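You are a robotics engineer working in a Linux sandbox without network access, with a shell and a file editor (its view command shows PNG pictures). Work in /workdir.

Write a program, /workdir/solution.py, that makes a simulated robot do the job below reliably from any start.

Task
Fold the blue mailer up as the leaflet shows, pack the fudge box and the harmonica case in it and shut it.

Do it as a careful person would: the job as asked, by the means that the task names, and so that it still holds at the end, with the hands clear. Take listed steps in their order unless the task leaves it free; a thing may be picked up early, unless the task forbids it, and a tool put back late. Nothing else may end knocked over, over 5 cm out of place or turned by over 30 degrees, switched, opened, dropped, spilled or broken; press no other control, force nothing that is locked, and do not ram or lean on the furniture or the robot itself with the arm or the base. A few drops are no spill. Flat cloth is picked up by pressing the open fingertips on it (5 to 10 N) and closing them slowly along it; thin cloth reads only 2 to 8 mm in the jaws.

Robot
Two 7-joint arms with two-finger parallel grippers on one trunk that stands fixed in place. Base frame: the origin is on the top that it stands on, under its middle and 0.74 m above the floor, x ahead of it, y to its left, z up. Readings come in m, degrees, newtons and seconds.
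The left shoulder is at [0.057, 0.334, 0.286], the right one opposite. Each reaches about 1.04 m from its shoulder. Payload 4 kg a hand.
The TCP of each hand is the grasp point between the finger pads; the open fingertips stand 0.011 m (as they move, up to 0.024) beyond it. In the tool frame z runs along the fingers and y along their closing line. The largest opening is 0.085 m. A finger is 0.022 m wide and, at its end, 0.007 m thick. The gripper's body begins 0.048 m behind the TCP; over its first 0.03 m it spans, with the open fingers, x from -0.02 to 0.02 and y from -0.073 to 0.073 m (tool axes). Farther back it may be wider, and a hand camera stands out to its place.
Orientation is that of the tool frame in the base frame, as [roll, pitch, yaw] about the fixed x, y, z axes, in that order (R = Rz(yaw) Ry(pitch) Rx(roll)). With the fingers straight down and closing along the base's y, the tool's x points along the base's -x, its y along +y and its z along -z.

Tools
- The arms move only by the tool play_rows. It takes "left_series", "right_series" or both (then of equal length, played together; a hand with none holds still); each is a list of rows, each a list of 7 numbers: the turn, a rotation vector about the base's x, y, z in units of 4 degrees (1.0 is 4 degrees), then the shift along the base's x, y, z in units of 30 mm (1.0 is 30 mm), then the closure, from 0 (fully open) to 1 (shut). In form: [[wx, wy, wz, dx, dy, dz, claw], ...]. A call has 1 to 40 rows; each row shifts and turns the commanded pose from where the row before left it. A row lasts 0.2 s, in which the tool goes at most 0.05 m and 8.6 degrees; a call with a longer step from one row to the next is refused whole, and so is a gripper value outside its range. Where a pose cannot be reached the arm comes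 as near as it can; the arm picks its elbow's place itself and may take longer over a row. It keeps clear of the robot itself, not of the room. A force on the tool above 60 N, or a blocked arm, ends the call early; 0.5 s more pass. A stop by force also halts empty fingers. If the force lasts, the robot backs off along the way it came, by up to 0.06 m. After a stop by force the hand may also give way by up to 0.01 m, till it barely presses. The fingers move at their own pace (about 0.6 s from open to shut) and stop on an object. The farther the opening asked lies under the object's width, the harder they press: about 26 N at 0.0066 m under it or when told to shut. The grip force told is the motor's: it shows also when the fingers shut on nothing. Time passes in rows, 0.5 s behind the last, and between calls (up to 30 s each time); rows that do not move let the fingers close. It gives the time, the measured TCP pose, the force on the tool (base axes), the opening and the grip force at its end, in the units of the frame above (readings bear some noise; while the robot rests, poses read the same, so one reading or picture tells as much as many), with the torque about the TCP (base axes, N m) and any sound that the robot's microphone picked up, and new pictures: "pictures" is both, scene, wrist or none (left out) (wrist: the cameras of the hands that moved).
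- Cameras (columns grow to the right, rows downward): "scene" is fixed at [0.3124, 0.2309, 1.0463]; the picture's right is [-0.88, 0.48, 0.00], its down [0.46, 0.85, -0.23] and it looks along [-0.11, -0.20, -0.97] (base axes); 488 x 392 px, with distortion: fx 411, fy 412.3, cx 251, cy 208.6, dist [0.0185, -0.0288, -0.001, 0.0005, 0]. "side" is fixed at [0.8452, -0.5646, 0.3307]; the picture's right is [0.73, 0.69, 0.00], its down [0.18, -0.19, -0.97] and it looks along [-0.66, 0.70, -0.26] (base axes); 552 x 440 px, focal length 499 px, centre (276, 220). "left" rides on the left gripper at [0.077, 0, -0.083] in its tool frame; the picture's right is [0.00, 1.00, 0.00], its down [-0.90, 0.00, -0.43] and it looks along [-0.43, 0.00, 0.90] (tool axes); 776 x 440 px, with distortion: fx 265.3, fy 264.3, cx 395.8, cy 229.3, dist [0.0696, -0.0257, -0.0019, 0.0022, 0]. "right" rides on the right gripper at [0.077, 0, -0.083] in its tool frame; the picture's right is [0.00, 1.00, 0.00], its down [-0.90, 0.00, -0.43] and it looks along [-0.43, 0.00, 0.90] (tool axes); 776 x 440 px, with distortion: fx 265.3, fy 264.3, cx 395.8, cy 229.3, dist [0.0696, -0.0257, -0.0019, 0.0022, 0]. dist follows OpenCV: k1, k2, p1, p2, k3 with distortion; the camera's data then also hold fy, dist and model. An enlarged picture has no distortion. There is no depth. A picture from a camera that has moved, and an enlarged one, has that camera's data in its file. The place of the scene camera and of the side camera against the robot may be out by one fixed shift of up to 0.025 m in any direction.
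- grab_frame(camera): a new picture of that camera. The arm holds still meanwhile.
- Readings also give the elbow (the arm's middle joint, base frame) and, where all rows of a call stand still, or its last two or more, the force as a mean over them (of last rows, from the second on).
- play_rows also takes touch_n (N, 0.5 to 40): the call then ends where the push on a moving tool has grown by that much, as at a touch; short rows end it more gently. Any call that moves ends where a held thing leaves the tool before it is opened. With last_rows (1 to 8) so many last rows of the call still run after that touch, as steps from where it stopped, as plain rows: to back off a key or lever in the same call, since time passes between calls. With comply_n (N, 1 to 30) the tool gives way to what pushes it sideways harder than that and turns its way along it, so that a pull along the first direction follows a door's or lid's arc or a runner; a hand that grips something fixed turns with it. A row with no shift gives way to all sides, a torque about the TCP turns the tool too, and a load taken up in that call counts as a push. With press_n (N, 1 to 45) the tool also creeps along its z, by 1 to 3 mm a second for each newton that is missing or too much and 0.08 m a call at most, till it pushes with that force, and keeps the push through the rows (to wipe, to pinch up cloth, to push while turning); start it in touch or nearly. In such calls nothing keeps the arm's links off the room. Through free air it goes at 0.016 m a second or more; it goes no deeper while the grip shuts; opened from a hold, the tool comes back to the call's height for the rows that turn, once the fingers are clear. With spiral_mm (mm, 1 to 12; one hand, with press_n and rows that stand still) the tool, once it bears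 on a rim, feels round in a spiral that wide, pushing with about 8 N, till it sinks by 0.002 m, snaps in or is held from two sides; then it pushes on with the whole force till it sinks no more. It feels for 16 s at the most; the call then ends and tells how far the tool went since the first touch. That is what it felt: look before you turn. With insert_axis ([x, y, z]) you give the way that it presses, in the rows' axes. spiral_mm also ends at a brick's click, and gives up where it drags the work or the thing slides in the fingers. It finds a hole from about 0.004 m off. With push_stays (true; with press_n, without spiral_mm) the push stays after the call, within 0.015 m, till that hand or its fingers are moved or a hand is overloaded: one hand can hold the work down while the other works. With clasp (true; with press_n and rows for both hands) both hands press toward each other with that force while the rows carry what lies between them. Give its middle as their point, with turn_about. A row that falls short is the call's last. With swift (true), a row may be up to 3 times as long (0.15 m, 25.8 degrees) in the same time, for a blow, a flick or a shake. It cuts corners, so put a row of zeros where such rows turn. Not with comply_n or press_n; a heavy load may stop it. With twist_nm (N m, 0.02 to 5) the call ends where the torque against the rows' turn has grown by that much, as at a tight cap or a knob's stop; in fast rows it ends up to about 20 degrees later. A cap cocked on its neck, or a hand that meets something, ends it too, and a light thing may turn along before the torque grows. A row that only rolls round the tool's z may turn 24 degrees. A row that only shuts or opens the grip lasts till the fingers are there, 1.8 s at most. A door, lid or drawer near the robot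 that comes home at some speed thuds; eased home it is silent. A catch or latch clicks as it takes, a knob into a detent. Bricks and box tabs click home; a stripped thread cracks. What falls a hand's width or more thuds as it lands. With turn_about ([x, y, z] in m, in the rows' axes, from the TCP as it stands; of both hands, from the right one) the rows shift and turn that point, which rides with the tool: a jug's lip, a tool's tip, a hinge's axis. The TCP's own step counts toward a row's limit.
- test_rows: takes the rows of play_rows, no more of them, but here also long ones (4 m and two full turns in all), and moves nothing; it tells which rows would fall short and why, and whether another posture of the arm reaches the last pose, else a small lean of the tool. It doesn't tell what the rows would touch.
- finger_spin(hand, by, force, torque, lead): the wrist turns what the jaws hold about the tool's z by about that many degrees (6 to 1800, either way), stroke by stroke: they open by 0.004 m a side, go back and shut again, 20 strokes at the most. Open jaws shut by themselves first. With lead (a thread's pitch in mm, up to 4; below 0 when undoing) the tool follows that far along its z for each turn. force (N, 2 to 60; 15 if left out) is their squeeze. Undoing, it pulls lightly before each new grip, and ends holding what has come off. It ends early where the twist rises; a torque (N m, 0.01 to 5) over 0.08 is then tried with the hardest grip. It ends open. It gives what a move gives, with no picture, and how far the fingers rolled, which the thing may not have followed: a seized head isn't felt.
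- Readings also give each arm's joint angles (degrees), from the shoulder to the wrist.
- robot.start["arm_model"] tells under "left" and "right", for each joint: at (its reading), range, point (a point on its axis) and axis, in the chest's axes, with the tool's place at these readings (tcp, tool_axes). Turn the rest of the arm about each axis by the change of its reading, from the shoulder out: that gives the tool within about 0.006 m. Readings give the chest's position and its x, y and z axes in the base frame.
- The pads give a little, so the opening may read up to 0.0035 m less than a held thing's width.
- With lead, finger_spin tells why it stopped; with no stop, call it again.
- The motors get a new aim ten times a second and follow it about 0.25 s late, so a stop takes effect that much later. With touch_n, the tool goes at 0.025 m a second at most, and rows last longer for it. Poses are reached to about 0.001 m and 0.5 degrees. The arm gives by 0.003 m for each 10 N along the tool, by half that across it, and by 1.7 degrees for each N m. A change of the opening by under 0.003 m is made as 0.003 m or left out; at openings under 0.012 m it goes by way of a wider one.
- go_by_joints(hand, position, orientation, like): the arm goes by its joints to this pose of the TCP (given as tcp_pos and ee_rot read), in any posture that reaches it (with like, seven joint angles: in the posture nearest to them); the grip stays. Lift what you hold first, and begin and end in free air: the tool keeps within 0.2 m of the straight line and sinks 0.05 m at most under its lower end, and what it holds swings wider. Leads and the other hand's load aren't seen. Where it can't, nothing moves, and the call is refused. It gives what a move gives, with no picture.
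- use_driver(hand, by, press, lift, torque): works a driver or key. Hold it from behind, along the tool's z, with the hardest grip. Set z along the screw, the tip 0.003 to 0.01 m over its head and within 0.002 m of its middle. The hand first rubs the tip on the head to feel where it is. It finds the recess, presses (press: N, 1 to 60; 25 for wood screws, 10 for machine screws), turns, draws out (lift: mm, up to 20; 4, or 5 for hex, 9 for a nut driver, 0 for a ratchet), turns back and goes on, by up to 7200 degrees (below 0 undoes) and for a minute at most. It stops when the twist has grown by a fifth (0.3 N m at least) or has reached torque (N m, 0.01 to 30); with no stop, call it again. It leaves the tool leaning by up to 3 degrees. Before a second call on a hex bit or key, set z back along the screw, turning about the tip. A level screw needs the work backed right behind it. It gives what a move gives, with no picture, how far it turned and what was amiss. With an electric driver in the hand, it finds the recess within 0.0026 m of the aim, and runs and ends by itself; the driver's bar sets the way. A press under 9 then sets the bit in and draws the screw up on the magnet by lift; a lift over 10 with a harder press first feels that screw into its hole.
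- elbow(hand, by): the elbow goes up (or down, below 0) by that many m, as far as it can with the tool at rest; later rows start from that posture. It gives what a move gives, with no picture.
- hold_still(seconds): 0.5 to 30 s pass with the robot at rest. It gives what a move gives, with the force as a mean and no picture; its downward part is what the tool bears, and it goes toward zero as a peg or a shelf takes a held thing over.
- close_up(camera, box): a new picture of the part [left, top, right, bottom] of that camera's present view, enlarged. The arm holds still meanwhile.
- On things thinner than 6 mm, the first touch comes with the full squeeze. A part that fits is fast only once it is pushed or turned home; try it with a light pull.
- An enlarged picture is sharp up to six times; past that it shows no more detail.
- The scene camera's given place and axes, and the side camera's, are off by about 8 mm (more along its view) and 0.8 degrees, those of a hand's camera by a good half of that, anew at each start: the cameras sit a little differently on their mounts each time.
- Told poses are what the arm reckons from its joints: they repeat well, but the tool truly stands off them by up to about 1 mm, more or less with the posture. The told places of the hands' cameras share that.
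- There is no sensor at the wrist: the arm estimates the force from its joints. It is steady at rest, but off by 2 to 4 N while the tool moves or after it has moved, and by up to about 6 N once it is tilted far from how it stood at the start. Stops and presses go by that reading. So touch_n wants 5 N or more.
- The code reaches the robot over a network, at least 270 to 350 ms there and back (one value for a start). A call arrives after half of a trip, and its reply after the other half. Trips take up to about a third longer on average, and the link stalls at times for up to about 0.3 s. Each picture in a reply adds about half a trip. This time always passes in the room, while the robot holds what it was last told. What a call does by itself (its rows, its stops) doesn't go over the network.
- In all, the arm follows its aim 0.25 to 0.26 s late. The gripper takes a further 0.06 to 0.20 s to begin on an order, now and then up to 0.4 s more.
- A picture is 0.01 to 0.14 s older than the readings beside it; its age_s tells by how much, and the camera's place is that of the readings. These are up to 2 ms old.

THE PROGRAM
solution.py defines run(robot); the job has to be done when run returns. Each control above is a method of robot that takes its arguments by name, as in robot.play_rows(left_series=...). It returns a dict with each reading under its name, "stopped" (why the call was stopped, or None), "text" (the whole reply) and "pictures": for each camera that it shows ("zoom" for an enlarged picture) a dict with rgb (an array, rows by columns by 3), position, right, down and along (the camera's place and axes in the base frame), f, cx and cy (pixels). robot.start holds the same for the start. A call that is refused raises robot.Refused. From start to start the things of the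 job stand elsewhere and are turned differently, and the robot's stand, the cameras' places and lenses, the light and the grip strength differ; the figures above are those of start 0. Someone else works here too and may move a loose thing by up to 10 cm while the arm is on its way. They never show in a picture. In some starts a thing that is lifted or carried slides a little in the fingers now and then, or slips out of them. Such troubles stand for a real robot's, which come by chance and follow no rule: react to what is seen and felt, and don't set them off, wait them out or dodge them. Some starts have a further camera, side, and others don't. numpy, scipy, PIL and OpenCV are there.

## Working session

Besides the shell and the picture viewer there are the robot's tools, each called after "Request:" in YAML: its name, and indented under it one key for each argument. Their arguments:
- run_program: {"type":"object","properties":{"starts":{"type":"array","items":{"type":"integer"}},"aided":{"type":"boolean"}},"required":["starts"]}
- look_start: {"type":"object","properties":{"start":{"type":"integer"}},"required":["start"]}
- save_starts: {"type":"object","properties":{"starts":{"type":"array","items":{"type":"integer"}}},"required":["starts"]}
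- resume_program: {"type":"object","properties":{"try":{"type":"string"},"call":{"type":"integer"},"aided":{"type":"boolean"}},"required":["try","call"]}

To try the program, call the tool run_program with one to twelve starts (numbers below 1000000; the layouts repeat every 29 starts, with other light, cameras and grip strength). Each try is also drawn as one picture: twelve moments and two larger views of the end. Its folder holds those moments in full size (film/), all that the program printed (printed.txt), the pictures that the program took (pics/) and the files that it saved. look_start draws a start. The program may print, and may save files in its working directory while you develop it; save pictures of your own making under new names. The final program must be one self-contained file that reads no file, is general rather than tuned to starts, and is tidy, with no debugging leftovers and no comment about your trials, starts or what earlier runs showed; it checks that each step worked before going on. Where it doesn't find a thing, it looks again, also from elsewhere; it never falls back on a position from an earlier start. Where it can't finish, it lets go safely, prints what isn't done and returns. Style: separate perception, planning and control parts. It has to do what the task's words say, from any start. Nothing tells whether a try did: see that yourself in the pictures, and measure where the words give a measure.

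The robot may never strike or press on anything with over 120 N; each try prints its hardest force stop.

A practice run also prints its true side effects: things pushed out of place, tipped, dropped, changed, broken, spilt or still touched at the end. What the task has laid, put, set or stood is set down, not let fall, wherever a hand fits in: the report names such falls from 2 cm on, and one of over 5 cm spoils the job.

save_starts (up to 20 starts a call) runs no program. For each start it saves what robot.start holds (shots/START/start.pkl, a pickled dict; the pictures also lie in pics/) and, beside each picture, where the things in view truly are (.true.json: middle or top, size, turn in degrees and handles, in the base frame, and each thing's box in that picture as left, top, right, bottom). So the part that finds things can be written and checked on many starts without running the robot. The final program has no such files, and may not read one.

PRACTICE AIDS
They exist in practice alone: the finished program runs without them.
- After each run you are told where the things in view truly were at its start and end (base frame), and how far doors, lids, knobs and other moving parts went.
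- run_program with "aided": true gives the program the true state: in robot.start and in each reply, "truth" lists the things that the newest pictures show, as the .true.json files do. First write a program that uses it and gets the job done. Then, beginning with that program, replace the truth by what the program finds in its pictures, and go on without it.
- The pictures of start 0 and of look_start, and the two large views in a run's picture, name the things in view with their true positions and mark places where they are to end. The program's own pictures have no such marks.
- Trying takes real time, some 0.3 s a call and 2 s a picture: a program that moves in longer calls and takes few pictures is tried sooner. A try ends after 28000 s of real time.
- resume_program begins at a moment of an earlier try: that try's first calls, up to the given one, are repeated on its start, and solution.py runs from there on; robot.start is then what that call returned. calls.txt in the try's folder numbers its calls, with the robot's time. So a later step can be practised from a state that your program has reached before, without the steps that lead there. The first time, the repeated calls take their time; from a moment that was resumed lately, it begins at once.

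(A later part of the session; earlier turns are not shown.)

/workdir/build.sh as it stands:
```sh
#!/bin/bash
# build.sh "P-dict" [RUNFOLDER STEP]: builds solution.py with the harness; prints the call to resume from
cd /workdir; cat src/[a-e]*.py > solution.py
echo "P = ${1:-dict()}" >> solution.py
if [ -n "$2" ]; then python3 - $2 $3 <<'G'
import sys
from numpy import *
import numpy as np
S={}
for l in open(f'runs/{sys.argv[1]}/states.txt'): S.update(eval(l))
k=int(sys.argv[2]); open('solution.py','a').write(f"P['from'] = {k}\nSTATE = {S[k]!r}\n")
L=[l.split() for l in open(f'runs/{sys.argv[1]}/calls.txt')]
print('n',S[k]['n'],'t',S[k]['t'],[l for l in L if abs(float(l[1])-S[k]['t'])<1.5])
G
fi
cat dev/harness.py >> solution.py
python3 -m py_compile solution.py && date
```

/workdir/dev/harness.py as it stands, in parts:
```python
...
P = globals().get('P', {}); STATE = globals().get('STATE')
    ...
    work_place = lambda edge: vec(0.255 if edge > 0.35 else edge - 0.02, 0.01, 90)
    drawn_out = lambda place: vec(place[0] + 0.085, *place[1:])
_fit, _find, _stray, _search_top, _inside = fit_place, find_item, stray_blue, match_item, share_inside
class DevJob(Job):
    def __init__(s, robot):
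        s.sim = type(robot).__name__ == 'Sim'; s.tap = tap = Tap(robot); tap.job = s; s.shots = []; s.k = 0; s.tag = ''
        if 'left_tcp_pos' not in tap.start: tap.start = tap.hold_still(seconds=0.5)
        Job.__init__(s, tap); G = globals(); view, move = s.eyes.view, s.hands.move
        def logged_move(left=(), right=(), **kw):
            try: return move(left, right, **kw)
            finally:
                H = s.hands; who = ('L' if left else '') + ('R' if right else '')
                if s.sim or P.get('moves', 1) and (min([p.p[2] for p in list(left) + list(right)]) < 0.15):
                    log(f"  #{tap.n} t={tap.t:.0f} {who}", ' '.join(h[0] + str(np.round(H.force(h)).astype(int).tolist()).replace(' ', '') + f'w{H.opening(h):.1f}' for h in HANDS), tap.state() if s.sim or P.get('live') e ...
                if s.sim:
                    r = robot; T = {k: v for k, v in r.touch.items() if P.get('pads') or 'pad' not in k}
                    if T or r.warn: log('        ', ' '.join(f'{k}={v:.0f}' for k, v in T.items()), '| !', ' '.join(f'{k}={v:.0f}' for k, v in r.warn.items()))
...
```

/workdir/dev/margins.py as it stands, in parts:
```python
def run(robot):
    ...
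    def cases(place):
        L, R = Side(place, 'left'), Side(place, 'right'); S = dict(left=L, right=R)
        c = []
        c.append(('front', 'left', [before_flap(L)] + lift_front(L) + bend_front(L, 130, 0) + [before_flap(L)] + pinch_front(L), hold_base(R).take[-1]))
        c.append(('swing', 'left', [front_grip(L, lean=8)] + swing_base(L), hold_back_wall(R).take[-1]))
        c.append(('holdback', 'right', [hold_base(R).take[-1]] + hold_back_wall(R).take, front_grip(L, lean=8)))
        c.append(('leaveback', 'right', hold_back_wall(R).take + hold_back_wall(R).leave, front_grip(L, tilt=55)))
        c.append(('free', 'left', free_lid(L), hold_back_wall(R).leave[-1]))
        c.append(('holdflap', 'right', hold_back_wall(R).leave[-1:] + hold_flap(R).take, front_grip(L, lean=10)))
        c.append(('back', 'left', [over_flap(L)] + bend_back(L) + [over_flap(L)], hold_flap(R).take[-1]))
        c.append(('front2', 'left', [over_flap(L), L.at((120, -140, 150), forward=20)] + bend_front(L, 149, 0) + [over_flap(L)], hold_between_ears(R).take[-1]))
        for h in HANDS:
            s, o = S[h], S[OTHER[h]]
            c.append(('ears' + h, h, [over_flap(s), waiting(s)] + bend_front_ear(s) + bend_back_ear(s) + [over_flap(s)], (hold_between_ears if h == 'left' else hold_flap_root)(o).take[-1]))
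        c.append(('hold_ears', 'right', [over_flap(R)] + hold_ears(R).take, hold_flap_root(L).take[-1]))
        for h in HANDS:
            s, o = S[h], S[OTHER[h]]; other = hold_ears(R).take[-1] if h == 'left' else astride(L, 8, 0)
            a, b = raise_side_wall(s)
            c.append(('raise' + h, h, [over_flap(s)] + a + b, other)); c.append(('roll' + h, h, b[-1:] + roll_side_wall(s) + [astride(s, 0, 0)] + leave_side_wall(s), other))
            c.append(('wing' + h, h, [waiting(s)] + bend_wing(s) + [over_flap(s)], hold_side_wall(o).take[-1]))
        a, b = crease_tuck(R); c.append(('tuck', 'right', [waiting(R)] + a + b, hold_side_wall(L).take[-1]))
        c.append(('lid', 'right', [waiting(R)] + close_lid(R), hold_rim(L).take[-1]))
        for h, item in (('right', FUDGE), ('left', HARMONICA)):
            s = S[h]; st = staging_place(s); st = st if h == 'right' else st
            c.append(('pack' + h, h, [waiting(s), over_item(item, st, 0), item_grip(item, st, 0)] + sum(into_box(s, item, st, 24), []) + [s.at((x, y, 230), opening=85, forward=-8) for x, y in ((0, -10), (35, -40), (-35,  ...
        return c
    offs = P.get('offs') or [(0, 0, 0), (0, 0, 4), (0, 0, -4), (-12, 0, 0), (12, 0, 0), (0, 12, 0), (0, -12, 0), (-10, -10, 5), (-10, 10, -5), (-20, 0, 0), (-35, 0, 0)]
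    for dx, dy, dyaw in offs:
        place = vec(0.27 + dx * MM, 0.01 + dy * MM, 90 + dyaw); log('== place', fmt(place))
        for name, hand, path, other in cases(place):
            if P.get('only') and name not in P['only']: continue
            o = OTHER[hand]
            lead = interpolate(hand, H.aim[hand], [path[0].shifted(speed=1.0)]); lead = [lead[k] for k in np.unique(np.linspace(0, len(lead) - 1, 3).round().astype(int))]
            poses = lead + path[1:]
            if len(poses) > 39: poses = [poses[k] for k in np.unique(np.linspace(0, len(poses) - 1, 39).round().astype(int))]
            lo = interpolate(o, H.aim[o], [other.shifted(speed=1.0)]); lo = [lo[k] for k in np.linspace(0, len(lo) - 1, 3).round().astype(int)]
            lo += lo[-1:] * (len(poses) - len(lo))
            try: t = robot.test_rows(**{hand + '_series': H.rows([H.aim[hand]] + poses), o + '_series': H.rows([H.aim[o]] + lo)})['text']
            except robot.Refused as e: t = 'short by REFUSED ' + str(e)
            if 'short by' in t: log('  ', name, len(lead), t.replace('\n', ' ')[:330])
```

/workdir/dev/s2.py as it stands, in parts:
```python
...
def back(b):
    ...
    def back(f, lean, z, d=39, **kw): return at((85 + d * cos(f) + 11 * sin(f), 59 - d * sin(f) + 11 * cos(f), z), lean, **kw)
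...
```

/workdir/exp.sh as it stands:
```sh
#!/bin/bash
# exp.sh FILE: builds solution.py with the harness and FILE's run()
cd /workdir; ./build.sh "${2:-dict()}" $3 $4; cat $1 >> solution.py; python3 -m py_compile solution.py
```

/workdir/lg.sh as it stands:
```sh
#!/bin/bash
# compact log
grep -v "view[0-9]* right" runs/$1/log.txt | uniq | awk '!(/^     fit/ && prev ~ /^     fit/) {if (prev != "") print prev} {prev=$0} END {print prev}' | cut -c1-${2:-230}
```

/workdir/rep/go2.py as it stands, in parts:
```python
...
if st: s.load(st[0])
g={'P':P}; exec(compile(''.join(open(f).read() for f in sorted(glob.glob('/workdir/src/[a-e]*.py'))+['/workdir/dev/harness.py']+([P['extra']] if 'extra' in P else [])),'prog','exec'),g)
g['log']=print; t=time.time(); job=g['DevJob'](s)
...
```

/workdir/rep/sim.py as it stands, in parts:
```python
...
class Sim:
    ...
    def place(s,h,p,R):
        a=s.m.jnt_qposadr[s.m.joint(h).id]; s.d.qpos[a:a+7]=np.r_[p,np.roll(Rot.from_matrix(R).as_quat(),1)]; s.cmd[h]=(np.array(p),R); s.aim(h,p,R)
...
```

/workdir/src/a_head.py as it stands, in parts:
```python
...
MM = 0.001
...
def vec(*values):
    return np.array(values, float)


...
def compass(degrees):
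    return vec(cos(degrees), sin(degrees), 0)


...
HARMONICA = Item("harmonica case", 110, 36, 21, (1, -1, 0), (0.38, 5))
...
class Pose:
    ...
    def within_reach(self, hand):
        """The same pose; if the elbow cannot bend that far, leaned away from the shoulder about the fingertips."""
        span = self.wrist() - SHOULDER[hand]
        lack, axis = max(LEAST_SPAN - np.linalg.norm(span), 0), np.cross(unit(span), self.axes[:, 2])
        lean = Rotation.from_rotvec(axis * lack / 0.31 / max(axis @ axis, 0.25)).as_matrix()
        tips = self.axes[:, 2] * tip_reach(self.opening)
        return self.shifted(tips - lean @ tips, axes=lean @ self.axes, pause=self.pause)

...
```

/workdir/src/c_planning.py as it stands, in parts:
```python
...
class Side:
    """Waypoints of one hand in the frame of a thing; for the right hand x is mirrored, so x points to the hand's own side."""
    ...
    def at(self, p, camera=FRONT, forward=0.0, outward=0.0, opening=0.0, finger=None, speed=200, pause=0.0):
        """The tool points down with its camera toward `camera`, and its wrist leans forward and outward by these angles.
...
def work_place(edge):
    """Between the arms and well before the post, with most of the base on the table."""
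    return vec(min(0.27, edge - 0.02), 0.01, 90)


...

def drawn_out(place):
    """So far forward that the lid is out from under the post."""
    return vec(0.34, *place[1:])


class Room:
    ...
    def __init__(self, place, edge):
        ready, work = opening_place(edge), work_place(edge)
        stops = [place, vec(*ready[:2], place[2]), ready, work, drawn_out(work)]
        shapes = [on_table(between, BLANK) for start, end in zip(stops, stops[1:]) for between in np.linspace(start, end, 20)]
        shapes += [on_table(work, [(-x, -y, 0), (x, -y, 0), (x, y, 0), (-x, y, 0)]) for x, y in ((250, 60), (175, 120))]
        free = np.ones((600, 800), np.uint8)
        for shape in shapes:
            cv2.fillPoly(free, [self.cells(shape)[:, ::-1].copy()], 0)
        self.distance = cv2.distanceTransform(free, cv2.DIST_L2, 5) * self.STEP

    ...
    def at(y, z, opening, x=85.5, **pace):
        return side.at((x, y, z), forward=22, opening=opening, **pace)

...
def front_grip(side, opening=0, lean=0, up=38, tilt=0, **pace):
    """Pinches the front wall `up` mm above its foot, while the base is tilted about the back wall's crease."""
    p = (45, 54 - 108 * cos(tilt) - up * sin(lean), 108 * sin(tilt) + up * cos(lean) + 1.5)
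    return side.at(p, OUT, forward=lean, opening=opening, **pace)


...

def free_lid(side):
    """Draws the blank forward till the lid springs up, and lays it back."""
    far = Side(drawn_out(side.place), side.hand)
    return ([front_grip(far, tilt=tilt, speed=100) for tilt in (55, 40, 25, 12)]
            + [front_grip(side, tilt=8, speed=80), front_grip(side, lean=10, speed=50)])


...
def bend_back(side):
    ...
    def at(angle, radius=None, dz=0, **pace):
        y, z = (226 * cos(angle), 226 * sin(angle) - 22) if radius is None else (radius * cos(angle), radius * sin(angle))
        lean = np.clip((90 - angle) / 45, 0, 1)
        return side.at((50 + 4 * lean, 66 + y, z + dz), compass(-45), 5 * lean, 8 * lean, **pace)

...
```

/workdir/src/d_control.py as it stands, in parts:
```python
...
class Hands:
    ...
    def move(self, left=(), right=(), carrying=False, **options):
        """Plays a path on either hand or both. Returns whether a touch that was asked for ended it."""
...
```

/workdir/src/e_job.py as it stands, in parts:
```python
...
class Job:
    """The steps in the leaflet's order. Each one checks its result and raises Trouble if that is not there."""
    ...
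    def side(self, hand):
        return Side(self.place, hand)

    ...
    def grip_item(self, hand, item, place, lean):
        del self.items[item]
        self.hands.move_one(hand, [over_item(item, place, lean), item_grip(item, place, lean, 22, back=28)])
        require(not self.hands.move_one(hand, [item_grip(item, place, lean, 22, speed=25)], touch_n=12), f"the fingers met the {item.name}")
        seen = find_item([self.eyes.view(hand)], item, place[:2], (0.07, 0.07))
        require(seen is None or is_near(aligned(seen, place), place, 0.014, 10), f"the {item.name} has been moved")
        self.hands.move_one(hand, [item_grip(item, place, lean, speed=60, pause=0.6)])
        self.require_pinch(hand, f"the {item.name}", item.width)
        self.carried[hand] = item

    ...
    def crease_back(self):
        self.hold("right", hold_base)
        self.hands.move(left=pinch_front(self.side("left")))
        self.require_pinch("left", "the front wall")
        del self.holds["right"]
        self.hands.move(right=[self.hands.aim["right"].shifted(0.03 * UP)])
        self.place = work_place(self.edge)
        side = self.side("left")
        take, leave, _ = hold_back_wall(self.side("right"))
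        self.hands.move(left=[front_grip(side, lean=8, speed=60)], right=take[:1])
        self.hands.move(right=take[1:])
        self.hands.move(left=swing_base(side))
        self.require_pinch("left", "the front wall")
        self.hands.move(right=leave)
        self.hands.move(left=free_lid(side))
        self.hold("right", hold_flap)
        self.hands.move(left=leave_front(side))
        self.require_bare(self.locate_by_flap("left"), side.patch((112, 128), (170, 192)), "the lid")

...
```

Request:
run_program:
  starts: [120,132,118,128]
  aided: true

```text
start 120: the program ran to its end; ended at 264 s after 91 calls; force stops 0; side effects: none; picture: runs/066_start120/film.png
truly, at the start (base frame, m): blue mailer middle [0.162, 0.117, 0.002], turned 116.0 degrees; fudge box middle [0.123, -0.216, 0.011], turned -155.0 degrees; blue mailer inside top [0.158, 0.115, 0.003], turned 116.0 degrees; harmonica case middle [0.204, 0.455, 0.011], turned -137.0 degrees; blue mailer left front ear middle [0.286, 0.055, 0.002], turned to -0.0 degrees (shut 90.0, open 0.0); blue mailer front wall middle [0.24, 0.154, 0.002], turned to 0.0 degrees (shut 90.0, open 0.0); blue mailer left wall top middle [0.229, -0.025, 0.002], turned to 0.0 degrees (shut 90.0, open 0.0); blue mailer left outer wall middle [0.214, 0.007, 0.002], turned to -0.0 degrees (shut 90.0, open 0.0); blue mailer left inner wall middle [0.245, -0.057, 0.002], turned to 0.0 degrees (shut 90.0, open 0.0); blue mailer left back ear middle [0.132, -0.018, 0.002], turned to 0.0 degrees (shut 90.0, open 0.0); blue mailer right front ear middle [0.192, 0.251, 0.002], turned to -0.0 degrees (shut 90.0, open 0.0); blue mailer back wall middle [0.084, 0.079, 0.002], turned to -0.0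 degrees (shut 90.0, open 0.0); blue mailer right outer wall middle [0.11, 0.226, 0.002], turned to -0.0 degrees (shut 90.0, open 0.0); blue mailer left lid wing middle [0.051, -0.048, 0.002], turned to 0.0 degrees (shut 90.0, open 0.0); blue mailer right wall top middle [0.094, 0.258, 0.002], turned to 0.0 degrees (shut 90.0, open 0.0)
truly, at the end (base frame, m): blue mailer middle [0.441, 0.087, -0.659], turned 64.0 degrees; fudge box middle [0.264, -0.32, 0.011], turned -176.0 degrees; blue mailer inside top [0.445, 0.085, -0.658], turned 64.0 degrees; harmonica case middle [0.204, 0.455, 0.011], turned -137.0 degrees
truly, parts that move: blue mailer left front ear turns from 90 (shut) to 0 (open) degrees: -0 at the start, -12.6 to -0 on the way, -2.2 at the end; blue mailer front wall turns from 90 (shut) to 0 (open) degrees: 0 at the start, -6.6 to 142.5 on the way, 88.4 at the end; blue mailer left wall top turns from 90 (shut) to 0 (open) degrees: 0 at the start, 0 to 0.5 on the way, 0.4 at the end; blue mailer left outer wall turns from 90 (shut) to 0 (open) degrees: -0 at the start, -0.2 to 0.6 on the way, -0.2 at the end; blue mailer left inner wall turns from 90 (shut) to 0 (open) degrees: 0 at the start, 0 to 0 on the way, 0 at the end; blue mailer left back ear turns from 90 (shut) to 0 (open) degrees: 0 at the start, 0 to 1.2 on the way, 1.2 at the end; blue mailer right front ear turns from 90 (shut) to 0 (open) degrees: -0 at the start, -12.6 to -0 on the way, -2.2 at the end; blue mailer back wall turns from 90 (shut) to 0 (open) degrees: -0 at the start, -1.6 to 97 on the way, 45.4 at the end

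start 132: the program ran to its end; ended at 285 s after 101 calls; force stops 0; side effects: gift box on the floor; picture: runs/066_start132/film.png
truly, at the start (base frame, m): blue mailer middle [0.155, 0.077, 0.002], turned 102.0 degrees; fudge box middle [0.198, -0.301, 0.011], turned -93.0 degrees; blue mailer inside top [0.151, 0.077, 0.003], turned 102.0 degrees; harmonica case middle [0.219, 0.339, 0.011], turned -155.0 degrees; blue mailer left front ear middle [0.261, -0.011, 0.002], turned to -0.0 degrees (shut 90.0, open 0.0); blue mailer front wall middle [0.239, 0.095, 0.002], turned to 0.0 degrees (shut 90.0, open 0.0); blue mailer left inner wall middle [0.195, -0.11, 0.002], turned to 0.0 degrees (shut 90.0, open 0.0); blue mailer left wall top middle [0.188, -0.076, 0.002], turned to 0.0 degrees (shut 90.0, open 0.0); blue mailer left outer wall middle [0.18, -0.041, 0.002], turned to -0.0 degrees (shut 90.0, open 0.0); blue mailer right front ear middle [0.216, 0.202, 0.002], turned to -0.0 degrees (shut 90.0, open 0.0); blue mailer left back ear middle [0.095, -0.047, 0.002], turned to 0.0 degrees (shut 90.0, open 0.0)
truly, at the end (base frame, m): blue mailer middle [0.313, 0.073, -0.697], turned 80.0 degrees; fudge box middle [0.263, -0.321, 0.011], turned 4.0 degrees; harmonica case middle [0.264, 0.319, 0.011], turned 176.0 degrees
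truly, parts that move: blue mailer left front ear turns from 90 (shut) to 0 (open) degrees: -0 at the start, -8 to -0 on the way, -8 at the end; blue mailer front wall turns from 90 (shut) to 0 (open) degrees: 0 at the start, -6.8 to 148.3 on the way, 148.3 at the end; blue mailer left inner wall turns from 90 (shut) to 0 (open) degrees: 0 at the start, 0 to 0 on the way, 0 at the end; blue mailer left wall top turns from 90 (shut) to 0 (open) degrees: 0 at the start, 0 to 0 on the way, -0 at the end; blue mailer left outer wall turns from 90 (shut) to 0 (open) degrees: -0 at the start, -0 to 0.5 on the way, 0 at the end; blue mailer right front ear turns from 90 (shut) to 0 (open) degrees: -0 at the start, -27.3 to -0 on the way, -27.3 at the end; blue mailer left back ear turns from 90 (shut) to 0 (open) degrees: 0 at the start, 0 to 1.2 on the way, 1.1 at the end; blue mailer left lid wing turns from 90 (shut) to 0 (open) degrees: 0 at the start, 0 to 0.8 on the way, 0.8 at the end

start 118: the program ran to its end; ended at 775 s after 239 calls; force stops 0; side effects: none; picture: runs/066_start118/film.png
truly, at the start (base frame, m): blue mailer middle [0.226, 0.034, 0.002], turned 107.0 degrees; fudge box middle [0.174, -0.298, 0.011], turned -90.0 degrees; blue mailer inside top [0.222, 0.033, 0.003], turned 107.0 degrees; harmonica case middle [0.246, 0.406, 0.011], turned -93.0 degrees; blue mailer left front ear middle [0.339, -0.045, 0.002], turned to -0.0 degrees (shut 90.0, open 0.0); blue mailer left wall top middle [0.272, -0.116, 0.002], turned to 0.0 degrees (shut 90.0, open 0.0); blue mailer left inner wall middle [0.282, -0.15, 0.002], turned to 0.0 degrees (shut 90.0, open 0.0); blue mailer front wall middle [0.309, 0.059, 0.002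], turned to 0.0 degrees (shut 90.0, open 0.0); blue mailer left outer wall middle [0.261, -0.082, 0.002], turned to -0.0 degrees (shut 90.0, open 0.0); blue mailer left back ear middle [0.176, -0.095, 0.002], turned to 0.0 degrees (shut 90.0, open 0.0); blue mailer right front ear middle [0.276, 0.163, 0.002], turned to -0.0 degrees (shut 90.0, open 0.0); blue mailer back wall middle [0.143, 0.009, 0.002], turned to -0.0 degrees (shut 90.0, open 0.0); blue mailer right outer wall middle [0.191, 0.15, 0.002], turned to -0.0 degrees (shut 90.0, open 0.0)
truly, at the end (base frame, m): blue mailer middle [0.251, 0.003, 0.002], turned 89.0 degrees; fudge box middle [0.252, 0.002, 0.014], turned -91.0 degrees; blue mailer inside top [0.247, 0.003, 0.003], turned 89.0 degrees; harmonica case middle [0.25, 0.004, 0.035], turned 89.0 degrees; blue mailer left wall top middle [0.249, -0.083, 0.067], turned to 88.2 degrees (shut 90.0, open 0.0); blue mailer right wall top middle [0.253, 0.088, 0.066], turned to 92.0 degrees (shut 90.0, open 0.0); blue mailer right front ear middle [0.283, 0.087, 0.033], turned to 89.5 degrees (shut 90.0, open 0.0); blue mailer left front ear middle [0.279, -0.083, 0.033], turned to 89.5 degrees (shut 90.0, open 0.0); blue mailer left outer wall middle [0.249, -0.086, 0.034], turned to 89.6 degrees (shut 90.0, open 0.0); blue mailer right outer wall middle [0.253, 0.091, 0.034], turned to 89.6 degrees (shut 90.0, open 0.0); blue mailer left lid wing middle [0.248, -0.07, 0.042], turned to 99.9 degrees (shut 90.0, open 0.0); blue mailer right lid wing middle [0.252, 0.075, 0.042], turned to 99.9 degrees (shut 90.0, open 0.0); blue mailer left inner wall middle [0.249, -0.079, 0.035], turned to 91.2 degrees (shut 90.0, open 0.0); blue mailer right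 inner wall middle [0.252, 0.084, 0.034], turned to 87.4 degrees (shut 90.0, open 0.0); blue mailer left back ear middle [0.219, -0.082, 0.032], turned to 89.5 degrees (shut 90.0, open 0.0); blue mailer right back ear middle [0.223, 0.088, 0.032], turned to 89.5 degrees (shut 90.0, open 0.0)
truly, parts that move: blue mailer left front ear turns from 90 (shut) to 0 (open) degrees: -0 at the start, -17.5 to 121.6 on the way, 89.5 at the end; blue mailer left wall top turns from 90 (shut) to 0 (open) degrees: 0 at the start, -0.5 to 91.6 on the way, 88.2 at the end; blue mailer left inner wall turns from 90 (shut) to 0 (open) degrees: 0 at the start, 0 to 125.6 on the way, 91.2 at the end; blue mailer front wall turns from 90 (shut) to 0 (open) degrees: 0 at the start, -6.9 to 143.6 on the way, 89.2 at the end; blue mailer left outer wall turns from 90 (shut) to 0 (open) degrees: -0 at the start, -0.1 to 90.4 on the way, 89.6 at the end; blue mailer left back ear turns from 90 (shut) to 0 (open) degrees: 0 at the start, -19.3 to 131.6 on the way, 89.5 at the end; blue mailer right front ear turns from 90 (shut) to 0 (open) degrees: -0 at the start, -17.5 to 112.6 on the way, 89.5 at the end; blue mailer back wall turns from 90 (shut) to 0 (open) degrees: -0 at the start, -0.1 to 145 on the way, 91.1 at the end

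start 128: the program ran to its end; ended at 722 s after 205 calls; force stops 0; side effects: none; picture: runs/066_start128/film.png
truly, at the start (base frame, m): blue mailer middle [0.217, -0.021, 0.002], turned 88.0 degrees; fudge box middle [0.185, -0.355, 0.011], turned 39.0 degrees; blue mailer inside top [0.213, -0.021, 0.003], turned 88.0 degrees; harmonica case middle [0.286, 0.326, 0.011], turned 147.0 degrees; blue mailer right front ear middle [0.305, 0.085, 0.002], turned to -0.0 degrees (shut 90.0, open 0.0); blue mailer front wall middle [0.303, -0.024, 0.002], turned to 0.0 degrees (shut 90.0, open 0.0); blue mailer right wall top middle [0.222, 0.136, 0.002], turned to 0.0 degrees (shut 90.0, open 0.0); blue mailer right inner wall middle [0.223, 0.171, 0.002], turned to 0.0 degrees (shut 90.0, open 0.0); blue mailer right outer wall middle [0.221, 0.1, 0.002], turned to -0.0 degrees (shut 90.0, open 0.0); blue mailer left front ear middle [0.299, -0.132, 0.002], turned to -0.0 degrees (shut 90.0, open 0.0); blue mailer right back ear middle [0.135, 0.09, 0.002], turned to 0.0 degrees (shut 90.0, open 0.0); blue mailer left inner wall middle [0.212, -0.213, 0.002], turned to 0.0 degrees (shut 90.0, open 0.0); blue mailer left wall top middle [0.213, -0.178, 0.002], turned to 0.0 degrees (shut 90.0, open 0.0); blue mailer left outer wall middle [0.214, -0.142, 0.002], turned to -0.0 degrees (shut 90.0, open 0.0); blue mailer back wall middle [0.131, -0.019, 0.002], turned to -0.0 degrees (shut 90.0, open 0.0)
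truly, at the end (base frame, m): blue mailer middle [0.251, 0.007, 0.002], turned 90.0 degrees; fudge box middle [0.255, 0.006, 0.014], turned 88.0 degrees; blue mailer inside top [0.247, 0.007, 0.003], turned 90.0 degrees; harmonica case middle [0.251, 0.008, 0.035], turned 89.0 degrees; blue mailer left wall top middle [0.25, -0.078, 0.067], turned to 88.9 degrees (shut 90.0, open 0.0); blue mailer right wall top middle [0.252, 0.092, 0.066], turned to 91.8 degrees (shut 90.0, open 0.0); blue mailer left front ear middle [0.281, -0.079, 0.033], turned to 89.5 degrees (shut 90.0, open 0.0); blue mailer right front ear middle [0.282, 0.092, 0.033], turned to 89.5 degrees (shut 90.0, open 0.0); blue mailer left outer wall middle [0.25, -0.082, 0.034], turned to 89.6 degrees (shut 90.0, open 0.0); blue mailer left lid wing middle [0.249, -0.066, 0.041], turned to 99.9 degrees (shut 90.0, open 0.0); blue mailer left inner wall middle [0.25, -0.075, 0.035], turned to 90.5 degrees (shut 90.0, open 0.0); blue mailer right outer wall middle [0.252, 0.095, 0.034], turned to 89.6 degrees (shut 90.0, open 0.0); blue mailer right lid wing middle [0.25, 0.08, 0.041], turned to 100.0 degrees (shut 90.0, open 0.0); blue mailer right inner wall middle [0.252, 0.088, 0.034], turned to 87.6 degrees (shut 90.0, open 0.0); blue mailer left back ear middle [0.221, -0.078, 0.032], turned to 89.5 degrees (shut 90.0, open 0.0); blue mailer right back ear middle [0.222, 0.092, 0.032], turned to 89.5 degrees (shut 90.0, open 0.0)
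truly, parts that move: blue mailer right front ear turns from 90 (shut) to 0 (open) degrees: -0 at the start, -16.9 to 117.5 on the way, 89.5 at the end; blue mailer front wall turns from 90 (shut) to 0 (open) degrees: 0 at the start, -6.3 to 143.1 on the way, 89.2 at the end; blue mailer right wall top turns from 90 (shut) to 0 (open) degrees: 0 at the start, 0 to 94.9 on the way, 91.8 at the end; blue mailer right inner wall turns from 90 (shut) to 0 (open) degrees: 0 at the start, 0 to 139.4 on the way, 87.6 at the end; blue mailer right outer wall turns from 90 (shut) to 0 (open) degrees: -0 at the start, -0.1 to 90.4 on the way, 89.6 at the end; blue mailer left front ear turns from 90 (shut) to 0 (open) degrees: -0 at the start, -16.9 to 121.4 on the way, 89.5 at the end; blue mailer right back ear turns from 90 (shut) to 0 (open) degrees: 0 at the start, -13.8 to 130.6 on the way, 89.5 at the end; blue mailer left inner wall turns from 90 (shut) to 0 (open) degrees: 0 at the start, 0 to 139.3 on the way, 90.5 at the end
```

```bash
cd /workdir; ./lg.sh 066_start120 170 | sed -n '/^== 1/,$p' | head -42; ./lg.sh 066_start132 170 | sed -n '/^== 1/,$p' | head -42; grep -h "fudge (\|harmo (\|fudge None\|harmo None" runs/066_*/log.txt | grep -v "v3:" | cut -c1-110
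```

```text
== 1 lifting the front wall #57 t=161
  #59 t=179 L l[2,0,1]w0.0 r[-2,-3,27]w85.6 M=307,18,2/87/0 FW=65
  #61 view24 left M=307,18,2/87/0 
     bare the front wall: blue 0.00 seen 0.89
== 2 creasing the back wall #61 t=182
  #62 t=188 L l[0,0,2]w3.2 r[-1,-2,26]w85.6 M=308,18,2/87/0 FW=81
  #63 t=189 R l[0,0,2]w3.2 r[2,1,0]w85.2 M=309,18,2/86/0 
  #64 t=191 LR l[2,0,3]w2.8 r[2,1,0]w0.0 M=305,11,2/90/1 
  #65 t=193 R l[2,-1,5]w2.8 r[1,-2,36]w0.0 M=305,11,2/90/1 
   #66 MOVED blue mailer [0.305, 0.011, 0.002]/90 -> [0.243, 0.012, 0.055]/90/97
   #67 MOVED blue mailer [0.243, 0.012, 0.055]/90 -> [0.282, 0.012, 0.046]/90/54
  #67 t=204 L l[1,4,4]w3.2 r[0,-2,35]w0.0 M=282,12,46/90/54 BW=53 FW=36
  #68 t=208 R l[0,1,2]w2.8 r[-1,1,-1]w0.0 M=281,11,45/90/53 
   #69 MOVED blue mailer [0.281, 0.011, 0.045]/90 -> [0.38, 0.012, 0.009]/90/8
  #69 t=213 L l[17,2,11]w10.8 r[-1,1,-1]w0.0 M=380,12,9/90/8 BW=45 FW=140 LFE=-5 RFE=-6
  #70 t=218 R l[16,1,9]w10.0 r[-3,-1,25]w0.0 M=380,12,8/90/8 LFE=-13 RFE=-13
   #71 MOVED blue mailer [0.38, 0.012, 0.008]/90 -> [0.402, 0.012, -0.002]/92/12
  #71 t=221 L l[1,0,2]w50.8 r[-3,-2,25]w0.0 M=402,12,-2/92/12 FW=88 LFE=-2 RFE=-2
   #72 MOVED blue mailer [0.402, 0.012, -0.002]/92 -> [0.441, 0.087, -0.659]/64/155
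   #72 play_rows: heard: thud, thud
  #73 view25 left M=441,87,-659/64/155 
     fit (260.9,47.6,67.6) share 0.00 err(-180.1,-39.4,3.6)
PRINT Trouble in creasing the back wall: the mailer is not where it was
  #76 t=234 R l[1,0,-2]w85.2 r[-2,-1,-1]w24.8 M=441,87,-659/64/155 
  #79 view26 left M=441,87,-659/64/155 
     fit (377.8,14.1,64.2) share 0.00 err(-63.2,-72.9,0.2)
PRINT Trouble in creasing the back wall: the mailer is not where it was
  #86 view28 left M=441,87,-659/64/155 
     fit (376.3,9.5,64.3) share 0.00 err(-64.7,-77.5,0.3)
PRINT Trouble in creasing the back wall: the mailer is not where it was
PRINT Not done: creasing the back wall, standing the back wall up, standing the front wall up, turning in the left ears, turning in the right ears, rolling in the left si
== end #91 t=264 M=441,87,-659/64/155  {'fudge box': [0.264, -0.32, 0.011], 'harmonica case': [0.204, 0.455, 0.011]}
== 1 lifting the front wall #66 t=180
  #68 t=199 L l[1,1,0]w0.0 r[-1,-1,29]w85.7 M=309,11,2/97/0 FW=66
  #70 view26 left M=309,11,2/97/0 
     bare the front wall: blue 0.00 seen 0.67
== 2 creasing the back wall #70 t=201
  #71 t=208 L l[1,-1,0]w2.9 r[-1,-1,28]w85.7 M=309,11,2/97/0 FW=82
  #72 t=209 R l[1,0,0]w2.9 r[1,2,-1]w84.7 M=309,12,2/97/0 
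  #73 t=211 LR l[0,1,3]w2.9 r[1,4,1]w0.0 M=304,11,2/90/0 
  #74 t=213 R l[0,1,1]w2.9 r[-1,-1,32]w0.0 M=304,11,2/90/0 
   #75 MOVED blue mailer [0.304, 0.011, 0.002]/90 -> [0.242, 0.012, 0.055]/91/98
   #76 MOVED blue mailer [0.242, 0.012, 0.055]/91 -> [0.281, 0.012, 0.046]/90/54
  #76 t=224 L l[-1,2,0]w3.1 r[-2,-1,32]w0.0 M=281,12,46/90/54 BW=54 FW=36
  #77 t=228 R l[-1,0,0]w2.9 r[0,0,0]w0.0 M=281,11,46/90/55 
   #78 MOVED blue mailer [0.281, 0.011, 0.046]/90 -> [0.38, 0.011, 0.007]/90/7
  #78 t=233 L l[15,2,14]w0.0 r[2,1,0]w0.0 M=380,11,7/90/7 BW=45 FW=143 LFE=-8 RFE=-8
  #80 t=239 R l[8,-2,8]w0.0 r[-2,0,22]w0.0 M=380,11,8/90/8 FW=148 RFE=-27
   #81 MOVED blue mailer [0.38, 0.011, 0.008]/90 -> [0.313, 0.073, -0.697]/80/49
   #81 play_rows: heard: thud
  #81 t=242 L l[-2,1,0]w49.9 r[-2,0,22]w0.0 M=313,73,-697/80/49 
  #83 view27 left M=313,73,-697/80/49 
     fit (280.7,-14.0,81.0) share 0.00 err(-32.3,-87.0,1.0)
PRINT Trouble in creasing the back wall: the mailer is not where it was
  #86 t=254 R l[-1,1,-1]w84.7 r[1,1,-1]w24.7 M=313,73,-697/80/49 
  #89 view28 left M=313,73,-697/80/49 
     fit (298.3,117.5,79.6) share 0.10 err(-14.7,44.5,-0.4)
PRINT Trouble in creasing the back wall: the mailer is not where it was
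  #96 view30 left M=313,73,-697/80/49 
     fit (298.1,117.5,79.6) share 0.10 err(-14.9,44.5,-0.4)
PRINT Trouble in creasing the back wall: the mailer is not where it was
PRINT Not done: creasing the back wall, standing the back wall up, standing the front wall up, turning in the left ears, turning in the right ears, rolling in the left si
== end #101 t=285 M=313,73,-697/80/49  {'fudge box': [0.263, -0.321, 0.011], 'harmonica case': [0.264, 0.319, 0.011]}
     fudge (174.1,-301.0,89.0) err(0.1,-3.0,-1.0) v7:0.24(174.1,-301.0,89.0)
     fudge (173.3,-309.0,92.0) err(-0.7,-11.0,2.0) v8:0.30(173.3,-309.0,92.0)
     fudge (269.2,-321.5,4.0) err(-0.8,-0.5,0.0) v38:0.29(269.2,-321.5,4.0)
     fudge (217.9,-378.2,4.0) err(-3.1,-0.2,0.0) v46:0.23(219.1,-380.1,5.0) v47:0.25(217.9,-378.2,4.0)
     fudge (219.9,-377.9,4.0) err(-1.1,0.1,0.0) v48:0.30(219.9,-377.9,4.0)
     fudge (208.5,-382.3,177.0) err(-12.5,-4.3,-7.0) v49:0.17(208.5,-382.3,177.0)
     fudge (249.6,-167.0,-2.0) err(-0.4,-0.0,0.0) v50:0.37(249.6,-167.0,-2.0)
     fudge (248.6,-167.0,-2.0) err(-1.4,0.0,0.0) v51:0.37(248.6,-167.0,-2.0)
     harmo (244.5,406.3,87.0) err(-1.5,0.3,0.0) v55:0.27(244.5,406.3,87.0)
     harmo (244.5,406.3,87.0) err(-1.5,0.3,0.0) v56:0.36(244.5,406.3,87.0)
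     harmo (254.7,172.1,-2.0) err(0.7,0.1,0.0) v57:0.53(254.7,172.1,-2.0)
     harmo (254.7,171.1,-2.0) err(0.7,-0.9,0.0) v58:0.57(254.7,171.1,-2.0)
     fudge (124.0,-217.4,25.0) err(1.0,-1.4,0.0) v7:0.52(124.0,-217.4,25.0)
     fudge (125.0,-217.0,25.0) err(2.0,-1.0,0.0) v8:0.44(125.0,-217.0,25.0)
     fudge (185.3,-355.2,39.0) err(0.3,-0.2,0.0) v9:0.33(185.3,-355.2,39.0)
     fudge (188.4,-354.2,39.0) err(3.4,0.8,0.0) v10:0.35(188.4,-354.2,39.0)
     fudge (265.9,-318.9,4.0) err(0.9,0.1,0.0) v36:0.30(265.9,-318.9,4.0)
     fudge (264.9,-319.0,3.0) err(-0.1,0.0,-1.0) v37:0.32(264.9,-319.0,3.0)
     fudge (248.0,-161.4,-2.0) err(0.0,1.6,-1.0) v38:0.42(248.0,-161.4,-2.0)
     fudge (249.0,-161.5,-2.0) err(1.0,1.5,-1.0) v39:0.42(249.0,-161.5,-2.0)
     harmo (288.3,324.1,147.0) err(2.3,-1.9,0.0) v43:0.59(288.3,324.1,147.0)
     harmo (289.0,323.4,147.0) err(3.0,-2.6,0.0) v44:0.52(289.0,323.4,147.0)
     harmo (251.7,177.0,-2.0) err(2.7,-1.0,-1.0) v45:0.52(251.7,177.0,-2.0)
     harmo (252.7,176.1,-2.0) err(3.7,-1.9,-1.0) v46:0.56(252.7,176.1,-2.0)
     harmo (220.6,339.2,25.0) err(1.6,0.2,0.0) v7:0.36(220.6,339.2,25.0)
     harmo (221.5,339.6,24.0) err(2.5,0.6,-1.0) v8:0.51(221.5,339.6,24.0)
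     fudge (198.3,-301.1,87.0) err(0.3,-0.1,0.0) v15:0.49(198.3,-301.1,87.0)
     fudge (198.2,-302.1,86.0) err(0.2,-1.1,-1.0) v16:0.39(198.2,-302.1,86.0)
```

```bash
cd /workdir; python3 - <<'G'
def sub(f, a, b, n=1):
    s = open(f).read(); assert s.count(a) >= 1, (f, a); open(f, 'w').write(s.replace(a, b, n))
sub('src/c_planning.py', '''def drawn_out(place):
    """So far forward that the lid is out from under the post."""
    return vec(0.34, *place[1:])
''', '''def drawn_out(edge):
    """Where the lid is out from under the post: farther forward or, if the table ends too soon for that, beside it."""
    return vec(0.34, 0.01, 90) if edge > 0.3 else vec(edge + 0.04, 0.135, 90)
''')
sub('src/c_planning.py', "work, drawn_out(work)]", "work, drawn_out(edge), work + (drawn_out(edge) - work) * (1, 0, 0)]")
sub('src/c_planning.py', '''def free_lid(side):
    """Draws the blank forward till the lid springs up, and lays it back."""
    far = Side(drawn_out(side.place), side.hand)
    return ([front_grip(far, tilt=tilt, speed=100) for tilt in (55, 40, 25, 12)]
            + [front_grip(side, tilt=8, speed=80), front_grip(side, lean=10, speed=50)])
''', '''def free_lid(side, out):
    """Draws the blank out to where the lid can spring up, and lays it back."""
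    far, before = (Side(place, side.hand) for place in (out, vec(out[0], *side.place[1:])))
    return ([front_grip(far, tilt=tilt, speed=100) for tilt in (55, 40, 25, 12, 5)]
            + [front_grip(before, tilt=5, speed=80), front_grip(side, tilt=6, speed=80), front_grip(side, lean=10, speed=50)])
''')
sub('src/e_job.py', "free_lid(side))", "free_lid(side, drawn_out(self.edge)))")
sub('src/e_job.py', "place, 0.014, 10)", "place, (14 + lean / 2) * MM, 15)")
sub('dev/harness.py', "    drawn_out = lambda place: vec(place[0] + 0.085, *place[1:])\n", "    drawn_out = lambda edge: vec(0.34, 0.01, 90) if edge > 0.35 else vec(edge + 0.04, 0.135, 90)\n")
sub('dev/margins.py', "free_lid(L)", "free_lid(L, drawn_out(place[0] + 0.02))")
sub('dev/margins.py', "poses = lead + path[1:]", "poses = lead + [p.within_reach(hand) for p in path[1:]]")
G
./exp.sh dev/margins.py "dict(offs=[(-65,0,0),(-72,0,0),(-65,8,-3),(-65,-8,3)])"
```

```text
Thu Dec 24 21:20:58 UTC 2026
```

Request:
run_program:
  starts: [21]
  aided: true

```text
start 21: the program ran to its end; ended at 42 s after 86 calls; force stops 0; side effects: none; picture: runs/067_start21/film.png
truly, at the start (base frame, m): blue mailer middle [0.109, 0.151, 0.002], turned 88.0 degrees; fudge box middle [0.102, -0.195, 0.011], turned 158.0 degrees; blue mailer inside top [0.105, 0.151, 0.003], turned 88.0 degrees; harmonica case middle [0.004, 0.445, 0.011], turned -157.0 degrees; blue mailer left front ear middle [0.191, 0.039, 0.002], turned to -0.0 degrees (shut 90.0, open 0.0); blue mailer front wall middle [0.195, 0.148, 0.002], turned to 0.0 degrees (shut 90.0, open 0.0); blue mailer left outer wall middle [0.105, 0.03, 0.002], turned to -0.0 degrees (shut 90.0, open 0.0); blue mailer right front ear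 middle [0.197, 0.257, 0.002], turned to -0.0 degrees (shut 90.0, open 0.0); blue mailer left wall top middle [0.104, -0.006, 0.002], turned to 0.0 degrees (shut 90.0, open 0.0); blue mailer left inner wall middle [0.103, -0.041, 0.002], turned to 0.0 degrees (shut 90.0, open 0.0); blue mailer right inner wall middle [0.114, 0.343, 0.002], turned to 0.0 degrees (shut 90.0, open 0.0); blue mailer right wall top middle [0.113, 0.307, 0.002], turned to 0.0 degrees (shut 90.0, open 0.0); blue mailer right outer wall middle [0.112, 0.272, 0.002], turned to -0.0 degrees (shut 90.0, open 0.0)
truly, at the end (base frame, m): blue mailer middle [0.109, 0.151, 0.002], turned 88.0 degrees; fudge box middle [0.102, -0.195, 0.011], turned 158.0 degrees; blue mailer inside top [0.105, 0.151, 0.003], turned 88.0 degrees; harmonica case middle [0.004, 0.445, 0.011], turned -157.0 degrees; blue mailer front wall middle [0.195, 0.148, 0.002], turned to 0.0 degrees (shut 90.0, open 0.0); blue mailer left front ear middle [0.191, 0.039, 0.002], turned to -0.0 degrees (shut 90.0, open 0.0); blue mailer right front ear middle [0.197, 0.257, 0.002], turned to -0.0 degrees (shut 90.0, open 0.0); blue mailer left inner wall middle [0.103, -0.041, 0.002], turned to 0.0 degrees (shut 90.0, open 0.0); blue mailer left outer wall middle [0.105, 0.03, 0.002], turned to -0.0 degrees (shut 90.0, open 0.0); blue mailer right outer wall middle [0.112, 0.272, 0.002], turned to -0.0 degrees (shut 90.0, open 0.0); blue mailer left wall top middle [0.104, -0.006, 0.002], turned to 0.0 degrees (shut 90.0, open 0.0); blue mailer right wall top middle [0.113, 0.307, 0.002], turned to 0.0 degrees (shut 90.0, open 0.0); blue mailer back wall middle [0.022, 0.153, 0.002], turned to -0.0 degrees (shut 90.0, open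 0.0); blue mailer right inner wall middle [0.114, 0.343, 0.002], turned to 0.0 degrees (shut 90.0, open 0.0); blue mailer left back ear middle [0.021, 0.044, 0.002], turned to 0.0 degrees (shut 90.0, open 0.0); blue mailer right back ear middle [0.027, 0.262, 0.002], turned to 0.0 degrees (shut 90.0, open 0.0)
truly, parts that move: blue mailer left front ear turns from 90 (shut) to 0 (open) degrees: -0 at the start, -0 to -0 on the way, -0 at the end; blue mailer front wall turns from 90 (shut) to 0 (open) degrees: 0 at the start, 0 to 0 on the way, 0 at the end; blue mailer left outer wall turns from 90 (shut) to 0 (open) degrees: -0 at the start, -0 to -0 on the way, -0 at the end; blue mailer right front ear turns from 90 (shut) to 0 (open) degrees: -0 at the start, -0 to -0 on the way, -0 at the end; blue mailer left wall top turns from 90 (shut) to 0 (open) degrees: 0 at the start, 0 to 0 on the way, 0 at the end; blue mailer left inner wall turns from 90 (shut) to 0 (open) degrees: 0 at the start, 0 to 0 on the way, 0 at the end; blue mailer right inner wall turns from 90 (shut) to 0 (open) degrees: 0 at the start, 0 to 0 on the way, 0 at the end; blue mailer right wall top turns from 90 (shut) to 0 (open) degrees: 0 at the start, 0 to 0 on the way, 0 at the end
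```

```bash
cd /workdir; sed 's/another posture.*//; s/ hand would fall short//; s/(1 is at the shoulder)//' runs/067_start21/log.txt | cut -c1-200
```

```text
== place (205.0,10.0,90.0)
   swing 3 right: row 3, 4, 5, 6, 7, 8, 9, 10, 11, 12, 13, 14 (row 3: the arm would meet the robot's body; short by 0.007 m and 3.0 degrees; no clear posture reaches the last pose from here; it does w
   holdback 3 right: row 7 (row 7: the arm would meet the robot's body; short by 0.015 m and 0.0 degrees; no clear posture reaches the last pose from here; it does with the tool turned by [-10.0, 11.0
   leaveback 3 right: row 6 (row 6: the arm would meet the robot's body; short by 0.015 m and 0.0 degrees; 
== place (198.0,10.0,90.0)
   swing 3 right: row 3, 4, 5, 6, 7, 8, 9, 10, 11, 12, 13, 14 (row 3: the arm would meet the robot's body; short by 0.016 m and 7.0 degrees; no clear posture reaches the last pose from here; it does w
   holdback 3 right: row 4, 5, 6, 7 (row 4: the arm would meet the robot's body; short by 0.092 m and 1.0 degrees; no clear posture reaches the last pose from here; it does with the tool turned by [-1
   leaveback 3 right: row 4, 5, 6, 7 (row 4: the arm would meet the robot's body; short by 0.005 m and 0.0 degrees; 
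   back 3 left: row 7 (row 7: the arm would meet the robot's body; short by 0.007 m and 0.0 degrees; 
== place (205.0,18.0,87.0)
   swing 3 right: row 3, 4, 5, 6, 7, 8, 9, 10, 11, 12, 13, 14 (row 3: the arm would meet the robot's body; short by 0.047 m and 21.0 degrees; no clear posture reaches the last pose from here; it does 
   holdback 3 right: row 4, 5, 6, 7 (row 4: the arm would meet the robot's body; short by 0.063 m and 1.0 degrees; no clear posture reaches the last pose from here; it does with the tool turned by [1.
   leaveback 3 right: row 3, 4, 5, 6, 7, 8 (row 3: the arm would meet the robot's body; short by 0.03 m and 15.0 degrees; 
== place (205.0,2.0,93.0)
   back 3 left: row 6, 7, 8 (row 6: the arm would meet the robot's body; short by 0.034 m and 1.0 degrees; 
```

```bash
cd /workdir; python3 - <<'G'
def sub(f, a, b, n=1):
    s = open(f).read(); assert s.count(a) >= 1, (f, a); open(f, 'w').write(s.replace(a, b, n))
sub('src/c_planning.py', '''def drawn_out(edge):''', '''def swinging_place(edge):
    """Where the back wall is creased: only that wall has to lie on the table."""
    return work_place(edge + 0.055)


def drawn_out(edge):''')
sub('src/c_planning.py', "work, drawn_out(edge), work", "work, swinging_place(edge), drawn_out(edge), work")
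sub('src/c_planning.py', "side.at((50 + 4 * lean, 66 + y, z + dz), compass(-45), 5 * lean, 8 * lean", "side.at((50 + 6 * lean, 66 + y, z + dz), compass(-45), 5 * lean, 11 * lean")
sub('src/e_job.py', '''        self.place = work_place(self.edge)
        side = self.side("left")
        take''', '''        self.place = swinging_place(self.edge)
        side = self.side("left")
        take''')
sub('src/e_job.py', '''        self.hands.move(right=leave)
        self.hands.move(left=free''', '''        self.hands.move(right=leave)
        self.place = work_place(self.edge)
        side = self.side("left")
        self.hands.move(left=free''')
sub('dev/harness.py', "    drawn_out = lambda", "    swinging_place = lambda edge: work_place(edge) + vec(0.015, 0, 0)\n    drawn_out = lambda")
sub('dev/harness.py', "class DevJob(Job):\n", '''class DevJob(Job):
    def is_handy(s, item): return True if P.get('skip_h') and item is HARMONICA else Job.is_handy(s, item)
    def find_items(s, items, views=()):
        if P.get('skip_h') and HARMONICA in items: s.items[HARMONICA] = vec(0.004, 0.445, 23); items = [i for i in items if i is not HARMONICA]
        if items: Job.find_items(s, items, views)
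''')
G
./build.sh "dict(tries=2,live=1,moves=1,skip_h=1,to=12)"
```

```text
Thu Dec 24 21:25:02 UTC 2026
```

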